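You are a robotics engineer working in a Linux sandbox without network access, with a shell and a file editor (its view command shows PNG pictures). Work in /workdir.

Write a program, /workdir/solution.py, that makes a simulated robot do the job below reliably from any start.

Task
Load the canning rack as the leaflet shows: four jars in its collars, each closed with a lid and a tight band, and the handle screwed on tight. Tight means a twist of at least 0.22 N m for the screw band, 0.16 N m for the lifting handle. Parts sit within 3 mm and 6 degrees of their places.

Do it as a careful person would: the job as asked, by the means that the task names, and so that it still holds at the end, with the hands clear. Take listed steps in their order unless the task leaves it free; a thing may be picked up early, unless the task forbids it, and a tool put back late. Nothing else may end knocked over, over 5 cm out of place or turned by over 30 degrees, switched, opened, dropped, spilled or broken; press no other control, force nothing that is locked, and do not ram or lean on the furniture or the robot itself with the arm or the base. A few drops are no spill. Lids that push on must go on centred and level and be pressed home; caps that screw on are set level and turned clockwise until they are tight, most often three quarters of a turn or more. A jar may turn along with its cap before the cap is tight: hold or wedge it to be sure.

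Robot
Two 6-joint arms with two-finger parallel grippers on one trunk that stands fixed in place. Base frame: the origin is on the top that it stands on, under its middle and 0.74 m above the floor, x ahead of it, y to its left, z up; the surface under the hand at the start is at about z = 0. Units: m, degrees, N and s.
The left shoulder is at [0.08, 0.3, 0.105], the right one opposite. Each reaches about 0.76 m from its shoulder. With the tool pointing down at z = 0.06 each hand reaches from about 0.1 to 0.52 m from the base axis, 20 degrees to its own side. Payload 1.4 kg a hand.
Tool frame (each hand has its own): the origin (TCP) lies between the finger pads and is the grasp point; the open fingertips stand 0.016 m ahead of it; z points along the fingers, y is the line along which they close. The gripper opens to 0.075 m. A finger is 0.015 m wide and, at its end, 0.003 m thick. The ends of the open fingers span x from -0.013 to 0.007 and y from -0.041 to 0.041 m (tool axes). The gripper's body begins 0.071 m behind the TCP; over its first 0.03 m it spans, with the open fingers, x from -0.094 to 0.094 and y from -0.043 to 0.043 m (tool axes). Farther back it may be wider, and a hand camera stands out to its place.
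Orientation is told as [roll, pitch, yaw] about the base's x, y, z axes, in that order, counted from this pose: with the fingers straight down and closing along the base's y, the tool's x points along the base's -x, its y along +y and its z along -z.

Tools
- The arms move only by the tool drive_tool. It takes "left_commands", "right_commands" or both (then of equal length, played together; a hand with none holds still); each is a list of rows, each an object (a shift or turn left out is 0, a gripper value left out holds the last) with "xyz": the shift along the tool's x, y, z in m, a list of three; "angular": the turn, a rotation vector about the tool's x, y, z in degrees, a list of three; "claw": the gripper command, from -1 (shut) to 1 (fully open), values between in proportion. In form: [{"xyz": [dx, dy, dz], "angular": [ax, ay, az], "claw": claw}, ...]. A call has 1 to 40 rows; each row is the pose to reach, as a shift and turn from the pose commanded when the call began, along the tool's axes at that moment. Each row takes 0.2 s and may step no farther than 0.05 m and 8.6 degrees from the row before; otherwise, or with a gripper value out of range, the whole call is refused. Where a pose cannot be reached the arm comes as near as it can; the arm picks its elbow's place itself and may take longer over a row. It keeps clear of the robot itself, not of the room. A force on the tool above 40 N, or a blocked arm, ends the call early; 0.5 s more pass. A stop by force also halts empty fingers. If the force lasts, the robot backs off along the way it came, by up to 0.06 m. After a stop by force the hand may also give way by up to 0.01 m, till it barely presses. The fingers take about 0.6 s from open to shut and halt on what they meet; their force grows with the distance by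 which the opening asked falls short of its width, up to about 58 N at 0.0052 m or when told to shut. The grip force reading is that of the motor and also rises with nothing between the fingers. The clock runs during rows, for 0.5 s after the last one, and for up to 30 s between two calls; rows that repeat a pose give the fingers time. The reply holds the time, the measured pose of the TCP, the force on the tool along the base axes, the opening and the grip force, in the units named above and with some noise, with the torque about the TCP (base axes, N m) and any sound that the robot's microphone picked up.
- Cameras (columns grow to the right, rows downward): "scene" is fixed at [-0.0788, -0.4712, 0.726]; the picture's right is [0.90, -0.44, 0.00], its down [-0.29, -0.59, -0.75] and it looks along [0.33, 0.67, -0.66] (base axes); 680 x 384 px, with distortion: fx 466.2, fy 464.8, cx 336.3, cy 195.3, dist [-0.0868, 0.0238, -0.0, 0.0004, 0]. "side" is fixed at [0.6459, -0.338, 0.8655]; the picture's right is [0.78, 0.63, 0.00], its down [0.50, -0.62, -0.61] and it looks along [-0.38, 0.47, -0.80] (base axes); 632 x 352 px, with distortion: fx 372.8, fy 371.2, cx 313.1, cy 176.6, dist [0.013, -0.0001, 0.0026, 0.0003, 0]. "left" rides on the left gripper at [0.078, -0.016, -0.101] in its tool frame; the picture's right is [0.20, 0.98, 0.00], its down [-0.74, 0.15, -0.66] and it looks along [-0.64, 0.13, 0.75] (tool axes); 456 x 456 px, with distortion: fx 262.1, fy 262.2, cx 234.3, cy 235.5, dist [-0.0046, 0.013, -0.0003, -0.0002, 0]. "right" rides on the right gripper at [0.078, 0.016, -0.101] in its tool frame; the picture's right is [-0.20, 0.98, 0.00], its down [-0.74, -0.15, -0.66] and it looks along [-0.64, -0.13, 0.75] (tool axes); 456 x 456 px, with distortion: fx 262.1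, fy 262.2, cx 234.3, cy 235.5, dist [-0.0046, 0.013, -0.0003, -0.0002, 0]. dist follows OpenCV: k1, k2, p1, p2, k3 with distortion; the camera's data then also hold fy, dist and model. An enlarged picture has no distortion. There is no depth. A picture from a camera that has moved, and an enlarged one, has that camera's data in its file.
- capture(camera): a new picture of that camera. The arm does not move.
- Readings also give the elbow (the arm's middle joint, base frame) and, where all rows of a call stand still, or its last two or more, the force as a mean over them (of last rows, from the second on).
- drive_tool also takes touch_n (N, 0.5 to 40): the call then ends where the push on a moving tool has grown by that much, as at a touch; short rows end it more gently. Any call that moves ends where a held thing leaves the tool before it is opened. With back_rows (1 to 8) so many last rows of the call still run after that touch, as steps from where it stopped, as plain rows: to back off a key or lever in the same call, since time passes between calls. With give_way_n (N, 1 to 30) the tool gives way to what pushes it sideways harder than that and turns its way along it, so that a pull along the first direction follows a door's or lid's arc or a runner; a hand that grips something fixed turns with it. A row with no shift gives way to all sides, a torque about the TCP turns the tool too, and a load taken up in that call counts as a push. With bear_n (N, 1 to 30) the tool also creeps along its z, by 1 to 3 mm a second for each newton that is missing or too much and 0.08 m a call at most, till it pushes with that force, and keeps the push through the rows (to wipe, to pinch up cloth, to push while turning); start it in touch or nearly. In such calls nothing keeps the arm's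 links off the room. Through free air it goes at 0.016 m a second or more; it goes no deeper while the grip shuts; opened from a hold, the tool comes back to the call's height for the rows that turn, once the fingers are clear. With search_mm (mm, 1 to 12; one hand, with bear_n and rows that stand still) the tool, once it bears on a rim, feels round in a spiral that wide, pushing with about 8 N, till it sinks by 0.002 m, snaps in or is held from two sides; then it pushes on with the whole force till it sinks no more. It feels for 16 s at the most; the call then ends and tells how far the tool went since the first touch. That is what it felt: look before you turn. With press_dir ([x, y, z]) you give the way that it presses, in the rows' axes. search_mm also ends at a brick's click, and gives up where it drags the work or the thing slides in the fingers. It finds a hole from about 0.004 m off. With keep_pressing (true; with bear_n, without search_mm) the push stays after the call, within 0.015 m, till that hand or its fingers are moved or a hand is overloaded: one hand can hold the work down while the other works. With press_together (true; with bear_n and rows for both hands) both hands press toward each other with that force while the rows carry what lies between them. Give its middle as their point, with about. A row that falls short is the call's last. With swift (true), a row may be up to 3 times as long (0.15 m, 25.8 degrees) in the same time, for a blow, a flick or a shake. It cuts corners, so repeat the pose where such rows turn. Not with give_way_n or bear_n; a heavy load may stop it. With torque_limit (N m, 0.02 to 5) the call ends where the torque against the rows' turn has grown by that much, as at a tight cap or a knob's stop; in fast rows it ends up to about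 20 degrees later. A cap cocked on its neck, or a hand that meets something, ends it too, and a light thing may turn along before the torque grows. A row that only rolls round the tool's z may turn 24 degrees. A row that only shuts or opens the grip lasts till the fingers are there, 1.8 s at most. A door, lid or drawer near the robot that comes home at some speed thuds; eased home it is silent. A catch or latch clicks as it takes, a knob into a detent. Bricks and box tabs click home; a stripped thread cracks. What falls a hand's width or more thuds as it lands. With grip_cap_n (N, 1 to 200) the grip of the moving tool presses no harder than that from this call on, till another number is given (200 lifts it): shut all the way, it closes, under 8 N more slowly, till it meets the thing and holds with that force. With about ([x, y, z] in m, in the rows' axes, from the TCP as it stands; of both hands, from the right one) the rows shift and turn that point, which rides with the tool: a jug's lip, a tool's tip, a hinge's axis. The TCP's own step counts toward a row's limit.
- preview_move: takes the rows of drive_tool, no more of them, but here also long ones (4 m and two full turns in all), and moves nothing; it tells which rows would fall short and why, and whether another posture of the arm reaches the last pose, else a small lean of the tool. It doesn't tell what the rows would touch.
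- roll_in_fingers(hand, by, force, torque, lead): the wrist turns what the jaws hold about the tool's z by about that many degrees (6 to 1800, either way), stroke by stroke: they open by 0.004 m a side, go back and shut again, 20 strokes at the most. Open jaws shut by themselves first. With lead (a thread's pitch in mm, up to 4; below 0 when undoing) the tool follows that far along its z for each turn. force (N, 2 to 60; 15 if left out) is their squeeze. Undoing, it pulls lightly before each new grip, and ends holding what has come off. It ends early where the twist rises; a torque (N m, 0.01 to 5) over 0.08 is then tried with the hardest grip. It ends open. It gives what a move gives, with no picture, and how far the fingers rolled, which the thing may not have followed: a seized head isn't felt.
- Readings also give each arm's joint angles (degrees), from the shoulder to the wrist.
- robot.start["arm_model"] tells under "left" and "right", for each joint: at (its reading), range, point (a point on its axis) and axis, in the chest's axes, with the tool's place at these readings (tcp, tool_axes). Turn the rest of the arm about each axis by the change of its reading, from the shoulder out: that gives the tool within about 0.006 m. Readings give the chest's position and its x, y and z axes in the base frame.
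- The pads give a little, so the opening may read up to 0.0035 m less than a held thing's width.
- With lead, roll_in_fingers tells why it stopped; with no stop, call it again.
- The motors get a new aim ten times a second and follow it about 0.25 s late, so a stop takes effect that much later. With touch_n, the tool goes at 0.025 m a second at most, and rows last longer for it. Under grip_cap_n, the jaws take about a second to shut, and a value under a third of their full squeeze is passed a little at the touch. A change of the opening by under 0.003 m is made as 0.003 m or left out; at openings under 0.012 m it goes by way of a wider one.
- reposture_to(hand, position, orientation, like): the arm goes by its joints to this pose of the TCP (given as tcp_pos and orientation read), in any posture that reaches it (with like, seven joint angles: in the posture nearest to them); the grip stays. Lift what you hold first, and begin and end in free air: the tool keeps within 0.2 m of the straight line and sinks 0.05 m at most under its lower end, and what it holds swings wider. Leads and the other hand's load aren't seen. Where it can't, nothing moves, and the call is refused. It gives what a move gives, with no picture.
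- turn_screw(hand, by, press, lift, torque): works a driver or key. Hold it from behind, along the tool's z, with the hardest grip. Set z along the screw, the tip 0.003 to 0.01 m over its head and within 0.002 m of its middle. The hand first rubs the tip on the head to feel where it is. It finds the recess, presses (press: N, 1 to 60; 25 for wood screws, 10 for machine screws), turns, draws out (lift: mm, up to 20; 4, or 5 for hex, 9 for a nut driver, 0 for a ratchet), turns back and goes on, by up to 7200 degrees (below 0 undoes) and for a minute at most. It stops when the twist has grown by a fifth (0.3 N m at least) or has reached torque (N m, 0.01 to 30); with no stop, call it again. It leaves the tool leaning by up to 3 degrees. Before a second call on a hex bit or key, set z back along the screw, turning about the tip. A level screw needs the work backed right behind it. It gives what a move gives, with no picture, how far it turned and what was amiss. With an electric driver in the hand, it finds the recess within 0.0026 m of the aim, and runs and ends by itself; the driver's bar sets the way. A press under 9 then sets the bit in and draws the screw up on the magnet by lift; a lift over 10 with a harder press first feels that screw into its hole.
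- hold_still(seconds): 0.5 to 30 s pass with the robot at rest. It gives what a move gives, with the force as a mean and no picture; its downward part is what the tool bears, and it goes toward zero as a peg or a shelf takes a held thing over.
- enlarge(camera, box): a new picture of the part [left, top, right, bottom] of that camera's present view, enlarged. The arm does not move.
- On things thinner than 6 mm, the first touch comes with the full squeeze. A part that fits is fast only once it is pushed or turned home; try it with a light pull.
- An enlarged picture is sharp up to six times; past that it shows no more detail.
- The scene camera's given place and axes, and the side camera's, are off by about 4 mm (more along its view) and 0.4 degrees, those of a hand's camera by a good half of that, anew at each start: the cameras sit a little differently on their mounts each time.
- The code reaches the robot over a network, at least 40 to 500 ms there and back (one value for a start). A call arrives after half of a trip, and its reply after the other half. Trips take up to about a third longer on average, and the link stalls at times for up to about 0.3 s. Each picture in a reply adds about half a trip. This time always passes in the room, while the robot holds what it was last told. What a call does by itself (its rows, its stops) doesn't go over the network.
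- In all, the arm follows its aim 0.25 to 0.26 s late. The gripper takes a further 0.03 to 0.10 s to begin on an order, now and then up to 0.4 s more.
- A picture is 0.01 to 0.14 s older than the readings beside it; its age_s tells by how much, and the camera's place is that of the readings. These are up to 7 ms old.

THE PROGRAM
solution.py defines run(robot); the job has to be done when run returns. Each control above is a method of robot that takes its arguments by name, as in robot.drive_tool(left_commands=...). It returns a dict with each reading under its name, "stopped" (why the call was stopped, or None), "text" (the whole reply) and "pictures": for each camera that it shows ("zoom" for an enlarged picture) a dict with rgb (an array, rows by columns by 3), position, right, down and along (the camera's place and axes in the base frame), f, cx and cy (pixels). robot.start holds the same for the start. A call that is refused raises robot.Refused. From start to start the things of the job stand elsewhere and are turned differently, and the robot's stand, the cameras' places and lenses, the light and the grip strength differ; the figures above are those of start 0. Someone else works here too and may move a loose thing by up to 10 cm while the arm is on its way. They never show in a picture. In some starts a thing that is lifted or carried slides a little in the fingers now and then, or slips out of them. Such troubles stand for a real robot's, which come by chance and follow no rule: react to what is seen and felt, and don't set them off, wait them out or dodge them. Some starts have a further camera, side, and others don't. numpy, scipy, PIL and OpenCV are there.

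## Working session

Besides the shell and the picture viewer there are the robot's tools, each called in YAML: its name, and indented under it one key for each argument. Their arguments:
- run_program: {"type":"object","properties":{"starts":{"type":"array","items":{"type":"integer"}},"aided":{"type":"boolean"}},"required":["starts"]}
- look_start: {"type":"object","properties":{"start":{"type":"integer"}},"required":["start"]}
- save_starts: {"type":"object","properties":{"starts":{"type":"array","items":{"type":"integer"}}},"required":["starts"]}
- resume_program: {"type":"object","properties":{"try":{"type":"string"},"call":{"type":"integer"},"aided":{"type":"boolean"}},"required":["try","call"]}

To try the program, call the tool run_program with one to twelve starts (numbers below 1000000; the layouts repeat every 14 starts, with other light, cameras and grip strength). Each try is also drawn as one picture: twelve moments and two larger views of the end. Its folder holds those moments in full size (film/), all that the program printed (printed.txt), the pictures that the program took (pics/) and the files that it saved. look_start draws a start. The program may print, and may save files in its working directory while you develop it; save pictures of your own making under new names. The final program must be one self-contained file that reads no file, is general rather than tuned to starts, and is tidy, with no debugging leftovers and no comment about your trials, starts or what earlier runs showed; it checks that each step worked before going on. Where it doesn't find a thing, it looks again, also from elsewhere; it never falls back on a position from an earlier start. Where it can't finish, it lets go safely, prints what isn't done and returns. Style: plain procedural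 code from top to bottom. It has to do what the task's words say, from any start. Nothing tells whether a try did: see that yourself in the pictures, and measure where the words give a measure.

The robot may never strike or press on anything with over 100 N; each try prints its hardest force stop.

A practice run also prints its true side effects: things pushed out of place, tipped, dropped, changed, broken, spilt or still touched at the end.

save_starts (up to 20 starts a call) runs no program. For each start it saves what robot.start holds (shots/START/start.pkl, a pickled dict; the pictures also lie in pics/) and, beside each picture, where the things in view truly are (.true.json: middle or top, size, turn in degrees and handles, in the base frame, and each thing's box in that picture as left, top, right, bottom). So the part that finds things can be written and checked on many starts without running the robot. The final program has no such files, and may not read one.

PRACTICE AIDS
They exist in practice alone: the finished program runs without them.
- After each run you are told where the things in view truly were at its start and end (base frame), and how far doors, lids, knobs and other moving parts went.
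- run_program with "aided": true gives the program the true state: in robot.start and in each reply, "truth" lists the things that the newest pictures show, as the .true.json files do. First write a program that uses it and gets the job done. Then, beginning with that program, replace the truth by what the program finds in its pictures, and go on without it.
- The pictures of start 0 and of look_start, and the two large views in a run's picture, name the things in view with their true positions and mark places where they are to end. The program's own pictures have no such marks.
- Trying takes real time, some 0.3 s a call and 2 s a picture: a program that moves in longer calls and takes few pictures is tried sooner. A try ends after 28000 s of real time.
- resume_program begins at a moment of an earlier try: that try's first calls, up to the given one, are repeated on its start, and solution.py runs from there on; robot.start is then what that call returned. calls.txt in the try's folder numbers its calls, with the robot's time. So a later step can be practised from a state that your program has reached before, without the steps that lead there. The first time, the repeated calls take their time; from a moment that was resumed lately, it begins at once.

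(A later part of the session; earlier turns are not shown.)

run_program:
  starts: [112,113,114,115,116,117,118,119,120,122,123,125]
  aided: true

```text
start 112: the program ran to its end; ended at 174 s after 123 calls; force stops 0; side effects: none; picture: runs/029_start112/film.png
truly, at the start (base frame, m): canning rack middle [0.3, 0.2, 0.012], turned -90.0 degrees; currant jelly jar middle [0.072, 0.461, 0.032], turned -176.0 degrees; sealing lid middle [0.221, 0.529, 0.026], turned -92.0 degrees; currant jelly jar middle [0.366, 0.544, 0.032], turned 24.0 degrees; sealing lid middle [0.218, 0.445, 0.026], turned -92.0 degrees; currant jelly jar middle [0.303, 0.015, 0.032], turned -83.0 degrees; sealing lid middle [0.28, -0.097, 0.026], turned -90.0 degrees; currant jelly jar middle [0.383, -0.093, 0.032], turned -93.0 degrees; sealing lid middle [0.28, -0.181, 0.026], turned -90.0 degrees; lifting handle middle [0.474, 0.146, 0.012], turned 7.0 degrees; screw band middle [0.435, 0.324, 0.007], turned 177.0 degrees; screw band middle [0.171, 0.342, 0.007], turned 177.0 degrees; screw band middle [0.103, 0.089, 0.007], turned 105.0 degrees; screw band middle [0.538, -0.026, 0.007], turned 17.0 degrees; enamel canning pot middle [0.585, -0.3, 0.083], turned -90.0 degrees; canning leaflet middle [0.62, 0.317, 0.133], turned -84.0 degrees
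truly, at the end (base frame, m): canning rack middle [0.3, 0.2, 0.012], turned -90.0 degrees; currant jelly jar middle [0.072, 0.461, 0.032], turned -176.0 degrees; sealing lid middle [0.221, 0.529, 0.026], turned -92.0 degrees; currant jelly jar middle [0.366, 0.544, 0.032], turned 24.0 degrees; sealing lid middle [0.218, 0.445, 0.026], turned -92.0 degrees; currant jelly jar middle [0.303, 0.015, 0.032], turned -83.0 degrees; sealing lid middle [0.28, -0.097, 0.026], turned -90.0 degrees; currant jelly jar middle [0.383, -0.093, 0.032], turned -93.0 degrees; sealing lid middle [0.28, -0.181, 0.026], turned -90.0 degrees; lifting handle middle [0.474, 0.146, 0.012], turned 7.0 degrees; screw band middle [0.435, 0.324, 0.007], turned 177.0 degrees; screw band middle [0.171, 0.342, 0.007], turned 177.0 degrees; screw band middle [0.103, 0.089, 0.007], turned 105.0 degrees; screw band middle [0.538, -0.026, 0.007], turned 17.0 degrees; lid stand middle [0.28, -0.139, 0.012], turned -90.0 degrees; lid stand middle [0.22, 0.487, 0.012], turned -92.0 degrees

start 113: the program ran to its end; ended at 149 s after 126 calls; force stops 0; side effects: none; picture: runs/029_start113/film.png
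truly, at the start (base frame, m): canning rack middle [0.297, 0.204, 0.012], turned -90.0 degrees; currant jelly jar middle [0.152, 0.36, 0.032], turned -1.0 degrees; sealing lid middle [0.134, 0.548, 0.026], turned -56.0 degrees; currant jelly jar middle [0.39, 0.492, 0.032], turned 164.0 degrees; currant jelly jar middle [0.146, -0.17, 0.032], turned -65.0 degrees; sealing lid middle [0.353, 0.002, 0.026], turned -92.0 degrees; currant jelly jar middle [0.122, 0.14, 0.032], turned -29.0 degrees; sealing lid middle [0.35, -0.082, 0.026], turned -92.0 degrees; lifting handle middle [0.42, -0.265, 0.012], turned -64.0 degrees; screw band middle [0.399, 0.36, 0.007], turned -80.0 degrees; screw band middle [0.47, 0.179, 0.007], turned -17.0 degrees; screw band middle [0.181, 0.009, 0.007], turned 22.0 degrees; screw band middle [0.367, -0.195, 0.007], turned -83.0 degrees; enamel canning pot middle [0.589, -0.309, 0.083], turned -89.0 degrees; canning leaflet middle [0.637, 0.185, 0.133], turned -90.0 degrees; lid stand middle [0.352, -0.04, 0.012], turned -92.0 degrees
truly, at the end (base frame, m): canning rack middle [0.297, 0.204, 0.012], turned -90.0 degrees; currant jelly jar middle [0.152, 0.36, 0.032], turned -1.0 degrees; sealing lid middle [0.134, 0.548, 0.026], turned -56.0 degrees; currant jelly jar middle [0.39, 0.492, 0.032], turned 164.0 degrees; sealing lid middle [0.181, 0.478, 0.026], turned -56.0 degrees; currant jelly jar middle [0.146, -0.17, 0.032], turned -65.0 degrees; sealing lid middle [0.353, 0.002, 0.026], turned -92.0 degrees; currant jelly jar middle [0.122, 0.14, 0.032], turned -29.0 degrees; sealing lid middle [0.35, -0.082, 0.026], turned -92.0 degrees; lifting handle middle [0.42, -0.265, 0.012], turned -64.0 degrees; screw band middle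 [0.399, 0.36, 0.007], turned -80.0 degrees; screw band middle [0.47, 0.179, 0.007], turned -17.0 degrees; screw band middle [0.181, 0.009, 0.007], turned 22.0 degrees; screw band middle [0.367, -0.195, 0.007], turned -83.0 degrees; lid stand middle [0.158, 0.513, 0.012], turned -56.0 degrees; lid stand middle [0.352, -0.04, 0.012], turned -92.0 degrees

start 114: the program crashed; ended at 6 s after 4 calls; force stops 0; side effects: none; picture: runs/029_start114/film.png
truly, at the start (base frame, m): canning rack middle [0.191, -0.145, 0.012], turned -167.0 degrees; currant jelly jar middle [0.104, 0.011, 0.032], turned -24.0 degrees; sealing lid middle [0.25, 0.094, 0.026], turned -88.0 degrees; currant jelly jar middle [0.361, 0.169, 0.032], turned 163.0 degrees; sealing lid middle [0.252, 0.01, 0.026], turned -88.0 degrees; currant jelly jar middle [0.339, -0.217, 0.032], turned 105.0 degrees; sealing lid middle [0.281, -0.464, 0.026], turned -79.0 degrees; currant jelly jar middle [0.132, -0.449, 0.032], turned 130.0 degrees; sealing lid middle [0.298, -0.547, 0.026], turned -79.0 degrees; lifting handle middle [0.337, -0.157, 0.012], turned -110.0 degrees; screw band middle [0.442, -0.103, 0.007], turned -102.0 degrees; screw band middle [0.452, 0.056, 0.007], turned -34.0 degrees; screw band middle [0.345, -0.348, 0.007], turned 8.0 degrees; screw band middle [0.461, -0.503, 0.007], turned 36.0 degrees; handle stand middle [0.44, -0.365, 0.011], turned -90.0 degrees; stoneware crock middle [0.585, 0.3, 0.076], turned -90.0 degrees
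truly, at the end (base frame, m): canning rack middle [0.191, -0.145, 0.012], turned -167.0 degrees; currant jelly jar middle [0.104, 0.011, 0.032], turned -24.0 degrees; sealing lid middle [0.25, 0.094, 0.026], turned -88.0 degrees; currant jelly jar middle [0.361, 0.169, 0.032], turned 163.0 degrees; sealing lid middle [0.252, 0.01, 0.026], turned -88.0 degrees; currant jelly jar middle [0.339, -0.217, 0.032], turned 105.0 degrees; sealing lid middle [0.281, -0.464, 0.026], turned -79.0 degrees; currant jelly jar middle [0.132, -0.449, 0.032], turned 130.0 degrees; sealing lid middle [0.298, -0.547, 0.026], turned -79.0 degrees; lifting handle middle [0.337, -0.157, 0.012], turned -110.0 degrees; screw band middle [0.442, -0.103, 0.007], turned -102.0 degrees; screw band middle [0.452, 0.056, 0.007], turned -34.0 degrees; screw band middle [0.345, -0.348, 0.007], turned 8.0 degrees; screw band middle [0.461, -0.503, 0.007], turned 36.0 degrees; lid stand middle [0.289, -0.505, 0.012], turned -79.0 degrees; stoneware crock middle [0.585, 0.3, 0.076], turned -90.0 degrees
Traceback (most recent call last):
  File "solution.py", line 652, in run
    travel(world,arm,stance(h,*s)); v=look(arm); store(v,str(s),views)
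    ~~~~~~^^^^^^^^^^^^^^^^^^^^^^^^
  File "solution.py", line 628, in travel
    safe(arm,pose)
    ~~~~^^^^^^^^^^
  File "solution.py", line 624, in safe
    s=follow(arm,[joints_for(arm,p) for p in via+[pose]]); assert not s,s
                                                                  ^^^^^
AssertionError: stopped in row 7 (left hand): the arm was blocked (forearm on something outside); the commanded pose is now the measured one

start 115: the program ran to its end; ended at 183 s after 127 calls; force stops 0; side effects: none; picture: runs/029_start115/film.png
truly, at the start (base frame, m): canning rack middle [0.252, 0.244, 0.012], turned -99.0 degrees; currant jelly jar middle [0.379, 0.49, 0.032], turned 96.0 degrees; sealing lid middle [0.298, 0.616, 0.026], turned -100.0 degrees; currant jelly jar middle [0.433, 0.371, 0.032], turned 42.0 degrees; sealing lid middle [0.284, 0.534, 0.026], turned -100.0 degrees; currant jelly jar middle [0.251, 0.07, 0.032], turned -21.0 degrees; sealing lid middle [0.289, -0.037, 0.026], turned -102.0 degrees; currant jelly jar middle [0.416, -0.001, 0.032], turned 117.0 degrees; sealing lid middle [0.272, -0.119, 0.026], turned -102.0 degrees; lifting handle middle [0.471, 0.271, 0.012], turned 113.0 degrees; screw band middle [0.47, 0.543, 0.007], turned -98.0 degrees; screw band middle [0.266, 0.442, 0.007], turned -2.0 degrees; screw band middle [0.145, 0.022, 0.007], turned -173.0 degrees; screw band middle [0.35, -0.217, 0.007], turned -132.0 degrees; lid stand middle [0.291, 0.575, 0.012], turned -100.0 degrees; enamel canning pot middle [0.585, -0.25, 0.083], turned -90.0 degrees
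truly, at the end (base frame, m): canning rack middle [0.252, 0.244, 0.012], turned -99.0 degrees; currant jelly jar middle [0.379, 0.49, 0.032], turned 96.0 degrees; sealing lid middle [0.298, 0.616, 0.026], turned -100.0 degrees; currant jelly jar middle [0.433, 0.371, 0.032], turned 42.0 degrees; sealing lid middle [0.284, 0.534, 0.026], turned -100.0 degrees; currant jelly jar middle [0.251, 0.07, 0.032], turned -21.0 degrees; sealing lid middle [0.289, -0.037, 0.026], turned -102.0 degrees; currant jelly jar middle [0.416, -0.001, 0.032], turned 117.0 degrees; sealing lid middle [0.272, -0.119, 0.026], turned -102.0 degrees; lifting handle middle [0.471, 0.271, 0.012], turned 113.0 degrees; screw band middle [0.47, 0.543, 0.007], turned -98.0 degrees; screw band middle [0.266, 0.442, 0.007], turned -2.0 degrees; screw band middle [0.145, 0.022, 0.007], turned -173.0 degrees; screw band middle [0.35, -0.217, 0.007], turned -132.0 degrees; lid stand middle [0.28, -0.078, 0.012], turned -102.0 degrees; handle stand middle [0.44, 0.085, 0.011], turned -90.0 degrees

start 116: the program ran to its end; ended at 173 s after 126 calls; force stops 0; side effects: none; picture: runs/029_start116/film.png
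truly, at the start (base frame, m): canning rack middle [0.328, 0.231, 0.012], turned -4.0 degrees; currant jelly jar middle [0.124, 0.168, 0.032], turned 58.0 degrees; sealing lid middle [0.3, 0.453, 0.026], turned -98.0 degrees; currant jelly jar middle [0.183, 0.374, 0.032], turned 57.0 degrees; sealing lid middle [0.288, 0.37, 0.026], turned -98.0 degrees; currant jelly jar middle [0.083, -0.061, 0.032], turned 176.0 degrees; sealing lid middle [0.273, -0.08, 0.026], turned -115.0 degrees; currant jelly jar middle [0.398, -0.165, 0.032], turned 87.0 degrees; sealing lid middle [0.238, -0.157, 0.026], turned -115.0 degrees; lifting handle middle [0.146, -0.182, 0.012], turned 178.0 degrees; screw band middle [0.07, 0.466, 0.007], turned -37.0 degrees; screw band middle [0.421, 0.467, 0.007], turned 97.0 degrees; screw band middle [0.207, 0.044, 0.007], turned -105.0 degrees; screw band middle [0.55, -0.085, 0.007], turned 163.0 degrees; lid stand middle [0.294, 0.412, 0.012], turned -98.0 degrees; enamel canning pot middle [0.585, -0.3, 0.083], turned -90.0 degrees
truly, at the end (base frame, m): canning rack middle [0.328, 0.231, 0.012], turned -4.0 degrees; currant jelly jar middle [0.124, 0.168, 0.032], turned 58.0 degrees; sealing lid middle [0.3, 0.453, 0.026], turned -98.0 degrees; currant jelly jar middle [0.183, 0.374, 0.032], turned 57.0 degrees; sealing lid middle [0.288, 0.37, 0.026], turned -98.0 degrees; currant jelly jar middle [0.083, -0.061, 0.032], turned 176.0 degrees; sealing lid middle [0.273, -0.08, 0.026], turned -115.0 degrees; currant jelly jar middle [0.398, -0.165, 0.032], turned 87.0 degrees; sealing lid middle [0.238, -0.157, 0.026], turned -115.0 degrees; lifting handle middle [0.146, -0.182, 0.012], turned 178.0 degrees; screw band middle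 [0.07, 0.466, 0.007], turned -37.0 degrees; screw band middle [0.421, 0.467, 0.007], turned 97.0 degrees; screw band middle [0.207, 0.044, 0.007], turned -105.0 degrees; screw band middle [0.55, -0.085, 0.007], turned 163.0 degrees; lid stand middle [0.256, -0.119, 0.012], turned -115.0 degrees; lid stand middle [0.294, 0.412, 0.012], turned -98.0 degrees

start 117: the program crashed; ended at 5 s after 4 calls; force stops 0; side effects: none; picture: runs/029_start117/film.png
truly, at the start (base frame, m): canning rack middle [0.175, -0.079, 0.012], turned 25.0 degrees; currant jelly jar middle [0.062, 0.083, 0.032], turned -6.0 degrees; sealing lid middle [0.165, 0.169, 0.026], turned -105.0 degrees; currant jelly jar middle [0.357, 0.127, 0.032], turned 105.0 degrees; sealing lid middle [0.143, 0.088, 0.026], turned -105.0 degrees; currant jelly jar middle [0.238, -0.282, 0.032], turned 121.0 degrees; sealing lid middle [0.275, -0.368, 0.026], turned -90.0 degrees; currant jelly jar middle [0.341, -0.156, 0.032], turned 92.0 degrees; sealing lid middle [0.275, -0.452, 0.026], turned -90.0 degrees; lifting handle middle [0.388, -0.289, 0.017], turned 32.0 degrees; screw band middle [0.467, 0.02, 0.007], turned -21.0 degrees; screw band middle [0.431, 0.214, 0.007], turned -93.0 degrees; screw band middle [0.362, -0.478, 0.007], turned 34.0 degrees; screw band middle [0.139, -0.419, 0.007], turned -26.0 degrees; handle stand middle [0.378, -0.251, 0.011], turned -104.0 degrees; lid stand middle [0.275, -0.41, 0.012], turned -90.0 degrees
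truly, at the end (base frame, m): canning rack middle [0.175, -0.079, 0.012], turned 25.0 degrees; currant jelly jar middle [0.062, 0.083, 0.032], turned -6.0 degrees; sealing lid middle [0.165, 0.169, 0.026], turned -105.0 degrees; currant jelly jar middle [0.357, 0.127, 0.032], turned 105.0 degrees; sealing lid middle [0.143, 0.088, 0.026], turned -105.0 degrees; currant jelly jar middle [0.238, -0.282, 0.032], turned 121.0 degrees; sealing lid middle [0.275, -0.368, 0.026], turned -90.0 degrees; currant jelly jar middle [0.341, -0.156, 0.032], turned 92.0 degrees; sealing lid middle [0.275, -0.452, 0.026], turned -90.0 degrees; lifting handle middle [0.388, -0.289, 0.017], turned 32.0 degrees; screw band middle [0.467, 0.02, 0.007], turned -21.0 degrees; screw band middle [0.431, 0.214, 0.007], turned -93.0 degrees; screw band middle [0.362, -0.478, 0.007], turned 34.0 degrees; screw band middle [0.139, -0.419, 0.007], turned -26.0 degrees; lid stand middle [0.275, -0.41, 0.012], turned -90.0 degrees; handle stand middle [0.378, -0.251, 0.011], turned -104.0 degrees
Traceback (most recent call last):
  File "solution.py", line 652, in run
    travel(world,arm,stance(h,*s)); v=look(arm); store(v,str(s),views)
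    ~~~~~~^^^^^^^^^^^^^^^^^^^^^^^^
  File "solution.py", line 628, in travel
    safe(arm,pose)
    ~~~~^^^^^^^^^^
  File "solution.py", line 624, in safe
    s=follow(arm,[joints_for(arm,p) for p in via+[pose]]); assert not s,s
                                                                  ^^^^^
AssertionError: stopped in row 10 (left hand): the arm was blocked; the commanded pose is now the measured one

start 118: the program ran to its end; ended at 157 s after 129 calls; force stops 0; side effects: none; picture: runs/029_start118/film.png
truly, at the start (base frame, m): canning rack middle [0.347, 0.112, 0.012], turned -89.0 degrees; currant jelly jar middle [0.203, 0.251, 0.032], turned 93.0 degrees; sealing lid middle [0.247, 0.426, 0.026], turned -80.0 degrees; currant jelly jar middle [0.122, 0.082, 0.032], turned 41.0 degrees; sealing lid middle [0.261, 0.343, 0.026], turned -80.0 degrees; currant jelly jar middle [0.139, -0.058, 0.032], turned -115.0 degrees; sealing lid middle [0.278, -0.165, 0.026], turned -102.0 degrees; currant jelly jar middle [0.215, 0.038, 0.032], turned -93.0 degrees; sealing lid middle [0.261, -0.247, 0.026], turned -102.0 degrees; lifting handle middle [0.457, -0.243, 0.012], turned -3.0 degrees; screw band middle [0.16, 0.548, 0.007], turned -120.0 degrees; screw band middle [0.352, 0.347, 0.007], turned 60.0 degrees; screw band middle [0.403, -0.163, 0.007], turned -52.0 degrees; screw band middle [0.065, -0.166, 0.007], turned 0.0 degrees; lid stand middle [0.27, -0.206, 0.012], turned -102.0 degrees; handle stand middle [0.44, -0.065, 0.011], turned -90.0 degrees
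truly, at the end (base frame, m): canning rack middle [0.347, 0.112, 0.012], turned -89.0 degrees; currant jelly jar middle [0.203, 0.251, 0.032], turned 93.0 degrees; sealing lid middle [0.247, 0.426, 0.026], turned -80.0 degrees; currant jelly jar middle [0.122, 0.082, 0.032], turned 41.0 degrees; sealing lid middle [0.261, 0.343, 0.026], turned -80.0 degrees; currant jelly jar middle [0.139, -0.058, 0.032], turned -115.0 degrees; sealing lid middle [0.278, -0.165, 0.026], turned -102.0 degrees; currant jelly jar middle [0.215, 0.038, 0.032], turned -93.0 degrees; sealing lid middle [0.261, -0.247, 0.026], turned -102.0 degrees; lifting handle middle [0.457, -0.243, 0.012], turned -3.0 degrees; screw band middle [0.16, 0.548, 0.007], turned -120.0 degrees; screw band middle [0.352, 0.347, 0.007], turned 60.0 degrees; screw band middle [0.403, -0.163, 0.007], turned -52.0 degrees; screw band middle [0.065, -0.166, 0.007], turned 0.0 degrees; lid stand middle [0.254, 0.384, 0.012], turned -80.0 degrees; lid stand middle [0.27, -0.206, 0.012], turned -102.0 degrees

start 119: the program ran to its end; ended at 163 s after 123 calls; force stops 0; side effects: none; picture: runs/029_start119/film.png
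truly, at the start (base frame, m): canning rack middle [0.315, 0.121, 0.012], turned -91.0 degrees; currant jelly jar middle [0.3, 0.281, 0.032], turned -11.0 degrees; sealing lid middle [0.267, 0.481, 0.026], turned -85.0 degrees; currant jelly jar middle [0.391, 0.355, 0.032], turned 49.0 degrees; sealing lid middle [0.274, 0.397, 0.026], turned -85.0 degrees; currant jelly jar middle [0.133, 0.189, 0.032], turned 107.0 degrees; sealing lid middle [0.316, -0.213, 0.026], turned -113.0 degrees; currant jelly jar middle [0.46, 0.023, 0.032], turned -144.0 degrees; sealing lid middle [0.283, -0.291, 0.026], turned -113.0 degrees; lifting handle middle [0.179, -0.195, 0.012], turned -137.0 degrees; screw band middle [0.382, 0.471, 0.007], turned -113.0 degrees; screw band middle [0.172, 0.313, 0.007], turned 96.0 degrees; screw band middle [0.346, -0.058, 0.007], turned -89.0 degrees; screw band middle [0.46, -0.152, 0.007], turned -4.0 degrees; lid stand middle [0.299, -0.252, 0.012], turned -113.0 degrees; enamel canning pot middle [0.585, -0.4, 0.083], turned -90.0 degrees
truly, at the end (base frame, m): canning rack middle [0.315, 0.121, 0.012], turned -91.0 degrees; currant jelly jar middle [0.3, 0.281, 0.032], turned -11.0 degrees; sealing lid middle [0.267, 0.481, 0.026], turned -85.0 degrees; currant jelly jar middle [0.391, 0.355, 0.032], turned 49.0 degrees; sealing lid middle [0.274, 0.397, 0.026], turned -85.0 degrees; currant jelly jar middle [0.133, 0.189, 0.032], turned 107.0 degrees; sealing lid middle [0.316, -0.213, 0.026], turned -113.0 degrees; currant jelly jar middle [0.46, 0.023, 0.032], turned -144.0 degrees; sealing lid middle [0.283, -0.291, 0.026], turned -113.0 degrees; lifting handle middle [0.179, -0.195, 0.012], turned -137.0 degrees; screw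 band middle [0.382, 0.471, 0.007], turned -113.0 degrees; screw band middle [0.172, 0.313, 0.007], turned 96.0 degrees; screw band middle [0.346, -0.058, 0.007], turned -89.0 degrees; screw band middle [0.46, -0.152, 0.007], turned -4.0 degrees; lid stand middle [0.27, 0.439, 0.012], turned -85.0 degrees; lid stand middle [0.299, -0.252, 0.012], turned -113.0 degrees

start 120: the program ran to its end; ended at 193 s after 123 calls; force stops 0; side effects: none; picture: runs/029_start120/film.png
truly, at the start (base frame, m): canning rack middle [0.234, 0.078, 0.012], turned -111.0 degrees; currant jelly jar middle [0.414, 0.221, 0.032], turned -172.0 degrees; sealing lid middle [0.287, 0.495, 0.026], turned -108.0 degrees; currant jelly jar middle [0.164, 0.241, 0.032], turned 177.0 degrees; sealing lid middle [0.261, 0.415, 0.026], turned -108.0 degrees; currant jelly jar middle [0.154, -0.176, 0.032], turned 20.0 degrees; sealing lid middle [0.257, -0.099, 0.026], turned -89.0 degrees; currant jelly jar middle [0.466, 0.064, 0.032], turned -70.0 degrees; sealing lid middle [0.259, -0.183, 0.026], turned -89.0 degrees; lifting handle middle [0.37, -0.17, 0.012], turned 60.0 degrees; screw band middle [0.271, 0.281, 0.007], turned -109.0 degrees; screw band middle [0.358, 0.329, 0.007], turned -5.0 degrees; screw band middle [0.498, -0.209, 0.007], turned 125.0 degrees; screw band middle [0.35, -0.235, 0.007], turned 131.0 degrees; enamel canning pot middle [0.585, -0.4, 0.083], turned -90.0 degrees; lid stand middle [0.274, 0.455, 0.012], turned -108.0 degrees
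truly, at the end (base frame, m): canning rack middle [0.234, 0.078, 0.012], turned -111.0 degrees; currant jelly jar middle [0.414, 0.221, 0.032], turned -172.0 degrees; sealing lid middle [0.287, 0.495, 0.026], turned -108.0 degrees; currant jelly jar middle [0.164, 0.241, 0.032], turned 177.0 degrees; sealing lid middle [0.261, 0.415, 0.026], turned -108.0 degrees; currant jelly jar middle [0.154, -0.176, 0.032], turned 20.0 degrees; sealing lid middle [0.257, -0.099, 0.026], turned -89.0 degrees; currant jelly jar middle [0.466, 0.064, 0.032], turned -70.0 degrees; sealing lid middle [0.259, -0.183, 0.026], turned -89.0 degrees; lifting handle middle [0.37, -0.17, 0.012], turned 60.0 degrees; screw band middle [0.271, 0.281, 0.007], turned -109.0 degrees; screw band middle [0.358, 0.329, 0.007], turned -5.0 degrees; screw band middle [0.498, -0.209, 0.007], turned 125.0 degrees; screw band middle [0.35, -0.235, 0.007], turned 131.0 degrees; lid stand middle [0.274, 0.455, 0.012], turned -108.0 degrees; lid stand middle [0.258, -0.141, 0.012], turned -89.0 degrees

start 122: the program crashed; ended at 6 s after 4 calls; force stops 0; side effects: none; picture: runs/029_start122/film.png
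truly, at the start (base frame, m): canning rack middle [0.246, -0.21, 0.012], turned -154.0 degrees; currant jelly jar middle [0.448, -0.111, 0.032], turned -121.0 degrees; sealing lid middle [0.323, 0.091, 0.026], turned -112.0 degrees; currant jelly jar middle [0.167, 0.043, 0.032], turned 127.0 degrees; sealing lid middle [0.292, 0.013, 0.026], turned -112.0 degrees; currant jelly jar middle [0.308, -0.469, 0.032], turned 15.0 degrees; sealing lid middle [0.294, -0.571, 0.026], turned -95.0 degrees; currant jelly jar middle [0.205, -0.776, 0.032], turned 83.0 degrees; sealing lid middle [0.286, -0.654, 0.026], turned -95.0 degrees; lifting handle middle [0.283, -0.756, 0.012], turned -111.0 degrees; screw band middle [0.076, -0.121, 0.007], turned -116.0 degrees; screw band middle [0.433, -0.312, 0.007], turned -27.0 degrees; screw band middle [0.131, -0.555, 0.007], turned 111.0 degrees; screw band middle [0.521, -0.59, 0.007], turned 15.0 degrees; handle stand middle [0.44, -0.465, 0.011], turned -90.0 degrees; stoneware crock middle [0.585, 0.2, 0.076], turned -90.0 degrees
truly, at the end (base frame, m): canning rack middle [0.246, -0.21, 0.012], turned -154.0 degrees; currant jelly jar middle [0.448, -0.111, 0.032], turned -121.0 degrees; sealing lid middle [0.323, 0.091, 0.026], turned -112.0 degrees; currant jelly jar middle [0.167, 0.043, 0.032], turned 127.0 degrees; sealing lid middle [0.292, 0.013, 0.026], turned -112.0 degrees; currant jelly jar middle [0.308, -0.469, 0.032], turned 15.0 degrees; sealing lid middle [0.294, -0.571, 0.026], turned -95.0 degrees; currant jelly jar middle [0.205, -0.776, 0.032], turned 83.0 degrees; sealing lid middle [0.286, -0.654, 0.026], turned -95.0 degrees; lifting handle middle [0.283, -0.756, 0.012], turned -111.0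 degrees; screw band middle [0.076, -0.121, 0.007], turned -116.0 degrees; screw band middle [0.433, -0.312, 0.007], turned -27.0 degrees; screw band middle [0.131, -0.555, 0.007], turned 111.0 degrees; screw band middle [0.521, -0.59, 0.007], turned 15.0 degrees; lid stand middle [0.29, -0.612, 0.012], turned -95.0 degrees; stoneware crock middle [0.585, 0.2, 0.076], turned -90.0 degrees
Traceback (most recent call last):
  File "solution.py", line 652, in run
    travel(world,arm,stance(h,*s)); v=look(arm); store(v,str(s),views)
    ~~~~~~^^^^^^^^^^^^^^^^^^^^^^^^
  File "solution.py", line 628, in travel
    safe(arm,pose)
    ~~~~^^^^^^^^^^
  File "solution.py", line 624, in safe
    s=follow(arm,[joints_for(arm,p) for p in via+[pose]]); assert not s,s
                                                                  ^^^^^
AssertionError: stopped in row 5 (left hand): the arm was blocked (forearm on something outside); the commanded pose is now the measured one

start 123: the program ran to its end; ended at 154 s after 123 calls; force stops 0; side effects: none; picture: runs/029_start123/film.png
truly, at the start (base frame, m): canning rack middle [0.281, 0.201, 0.012], turned -80.0 degrees; currant jelly jar middle [0.302, 0.391, 0.032], turned -7.0 degrees; sealing lid middle [0.278, 0.575, 0.026], turned -88.0 degrees; currant jelly jar middle [0.51, 0.457, 0.032], turned 10.0 degrees; sealing lid middle [0.282, 0.491, 0.026], turned -88.0 degrees; currant jelly jar middle [0.438, -0.075, 0.032], turned -77.0 degrees; sealing lid middle [0.259, 0.04, 0.026], turned -78.0 degrees; currant jelly jar middle [0.455, 0.152, 0.032], turned 17.0 degrees; sealing lid middle [0.277, -0.042, 0.026], turned -78.0 degrees; lifting handle middle [0.427, 0.366, 0.012],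 turned 107.0 degrees; screw band middle [0.4, 0.516, 0.007], turned 71.0 degrees; screw band middle [0.126, 0.438, 0.007], turned 164.0 degrees; screw band middle [0.094, 0.05, 0.007], turned 121.0 degrees; screw band middle [0.313, -0.236, 0.007], turned 160.0 degrees; enamel canning pot middle [0.585, -0.3, 0.083], turned -90.0 degrees; canning leaflet middle [0.629, 0.135, 0.133], turned -95.0 degrees
truly, at the end (base frame, m): canning rack middle [0.281, 0.201, 0.012], turned -80.0 degrees; currant jelly jar middle [0.302, 0.391, 0.032], turned -7.0 degrees; sealing lid middle [0.278, 0.575, 0.026], turned -88.0 degrees; currant jelly jar middle [0.51, 0.457, 0.032], turned 10.0 degrees; sealing lid middle [0.282, 0.491, 0.026], turned -88.0 degrees; currant jelly jar middle [0.438, -0.075, 0.032], turned -77.0 degrees; sealing lid middle [0.259, 0.04, 0.026], turned -78.0 degrees; currant jelly jar middle [0.455, 0.152, 0.032], turned 17.0 degrees; sealing lid middle [0.277, -0.042, 0.026], turned -78.0 degrees; lifting handle middle [0.427, 0.366, 0.012], turned 107.0 degrees; screw band middle [0.4, 0.516, 0.007], turned 71.0 degrees; screw band middle [0.126, 0.438, 0.007], turned 164.0 degrees; screw band middle [0.094, 0.05, 0.007], turned 121.0 degrees; screw band middle [0.313, -0.236, 0.007], turned 160.0 degrees; lid stand middle [0.268, -0.001, 0.012], turned -78.0 degrees; handle stand middle [0.44, 0.035, 0.011], turned -90.0 degrees

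start 125: the program ran to its end; ended at 145 s after 123 calls; force stops 0; side effects: none; picture: runs/029_start125/film.png
truly, at the start (base frame, m): canning rack middle [0.286, 0.028, 0.012], turned -83.0 degrees; currant jelly jar middle [0.399, 0.19, 0.032], turned 34.0 degrees; sealing lid middle [0.32, 0.37, 0.026], turned -61.0 degrees; currant jelly jar middle [0.333, -0.175, 0.032], turned -171.0 degrees; sealing lid middle [0.36, 0.296, 0.026], turned -61.0 degrees; currant jelly jar middle [0.31, -0.47, 0.032], turned 0.0 degrees; sealing lid middle [0.253, -0.304, 0.026], turned -90.0 degrees; currant jelly jar middle [0.437, 0.07, 0.032], turned 55.0 degrees; sealing lid middle [0.253, -0.388, 0.026], turned -90.0 degrees; lifting handle middle [0.343, -0.305, 0.013], turned -106.0 degrees; screw band middle [0.517, 0.264, 0.007], turned -177.0 degrees; screw band middle [0.138, 0.141, 0.007], turned 13.0 degrees; screw band middle [0.099, -0.13, 0.007], turned 6.0 degrees; screw band middle [0.452, -0.055, 0.007], turned -61.0 degrees; lid stand middle [0.34, 0.333, 0.012], turned -61.0 degrees; handle stand middle [0.44, -0.165, 0.011], turned -90.0 degrees
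truly, at the end (base frame, m): canning rack middle [0.286, 0.028, 0.012], turned -83.0 degrees; currant jelly jar middle [0.399, 0.19, 0.032], turned 34.0 degrees; sealing lid middle [0.32, 0.37, 0.026], turned -61.0 degrees; currant jelly jar middle [0.333, -0.175, 0.032], turned -171.0 degrees; sealing lid middle [0.36, 0.296, 0.026], turned -61.0 degrees; currant jelly jar middle [0.31, -0.47, 0.032], turned 0.0 degrees; sealing lid middle [0.253, -0.304, 0.026], turned -90.0 degrees; currant jelly jar middle [0.437, 0.07, 0.032], turned 55.0 degrees; sealing lid middle [0.253, -0.388, 0.026], turned -90.0 degrees; lifting handle middle [0.343, -0.305, 0.013], turned -106.0 degrees; screw band middle [0.517, 0.264, 0.007], turned -177.0 degrees; screw band middle [0.138, 0.141, 0.007], turned 13.0 degrees; screw band middle [0.099, -0.13, 0.007], turned 6.0 degrees; screw band middle [0.452, -0.055, 0.007], turned -61.0 degrees; lid stand middle [0.34, 0.333, 0.012], turned -61.0 degrees; lid stand middle [0.253, -0.346, 0.012], turned -90.0 degrees
```

```bash
cd /workdir; for d in runs/029_*; do echo $d $(grep -c ^rack $d/log.txt) $(grep ^fit $d/log.txt | awk '{printf "%s%s:%.2f ",$2,($3~/right/?"+r":""),$NF}') $(grep calibrated $d/log.txt); done
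```

```text
runs/029_start112 5 ['left']:0.55 ['right']:0.83 ['left',+r:0.72 calibrated True
runs/029_start113 4 ['left']:0.57 ['right']:0.56 ['left',+r:0.58 calibrated True
runs/029_start114 0
runs/029_start115 3 ['left']:0.69 ['right']:0.56 ['left',+r:0.64 calibrated True
runs/029_start116 4 ['left']:0.62 ['right']:0.66 ['left',+r:0.65 calibrated True
runs/029_start117 0
runs/029_start118 4 ['left']:0.56 ['right']:0.48 ['left',+r:0.53 calibrated True
runs/029_start119 5 ['left']:0.61 ['right']:0.53 ['left',+r:0.57 calibrated True
runs/029_start120 4 ['left']:0.69 ['right']:0.75 ['left',+r:0.74 calibrated True
runs/029_start122 0
runs/029_start123 4 ['left']:0.60 ['right']:0.57 ['left',+r:0.59 calibrated True
runs/029_start125 5 ['left']:0.55 ['right']:0.49 ['left',+r:0.52 calibrated True
```

```bash
cd /workdir; python3 - <<'EOF'
import cv2,glob,numpy as np
ims=[]
for n in (114,117,122):
    fs=sorted(glob.glob(f'runs/029_start{n}/film/*')); ims.append(cv2.resize(cv2.imread(fs[-1]),(640,360)))
for n in (2,5,10):
    ims.append(cv2.resize(cv2.imread(glob.glob(f'shots/{n}/pics/*scene.png')[0]),(640,360)))
cv2.imwrite('tmp/a.png',np.vstack([np.hstack(ims[k:k+3]) for k in (0,3)]))
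EOF
```

```text
(no output)
```

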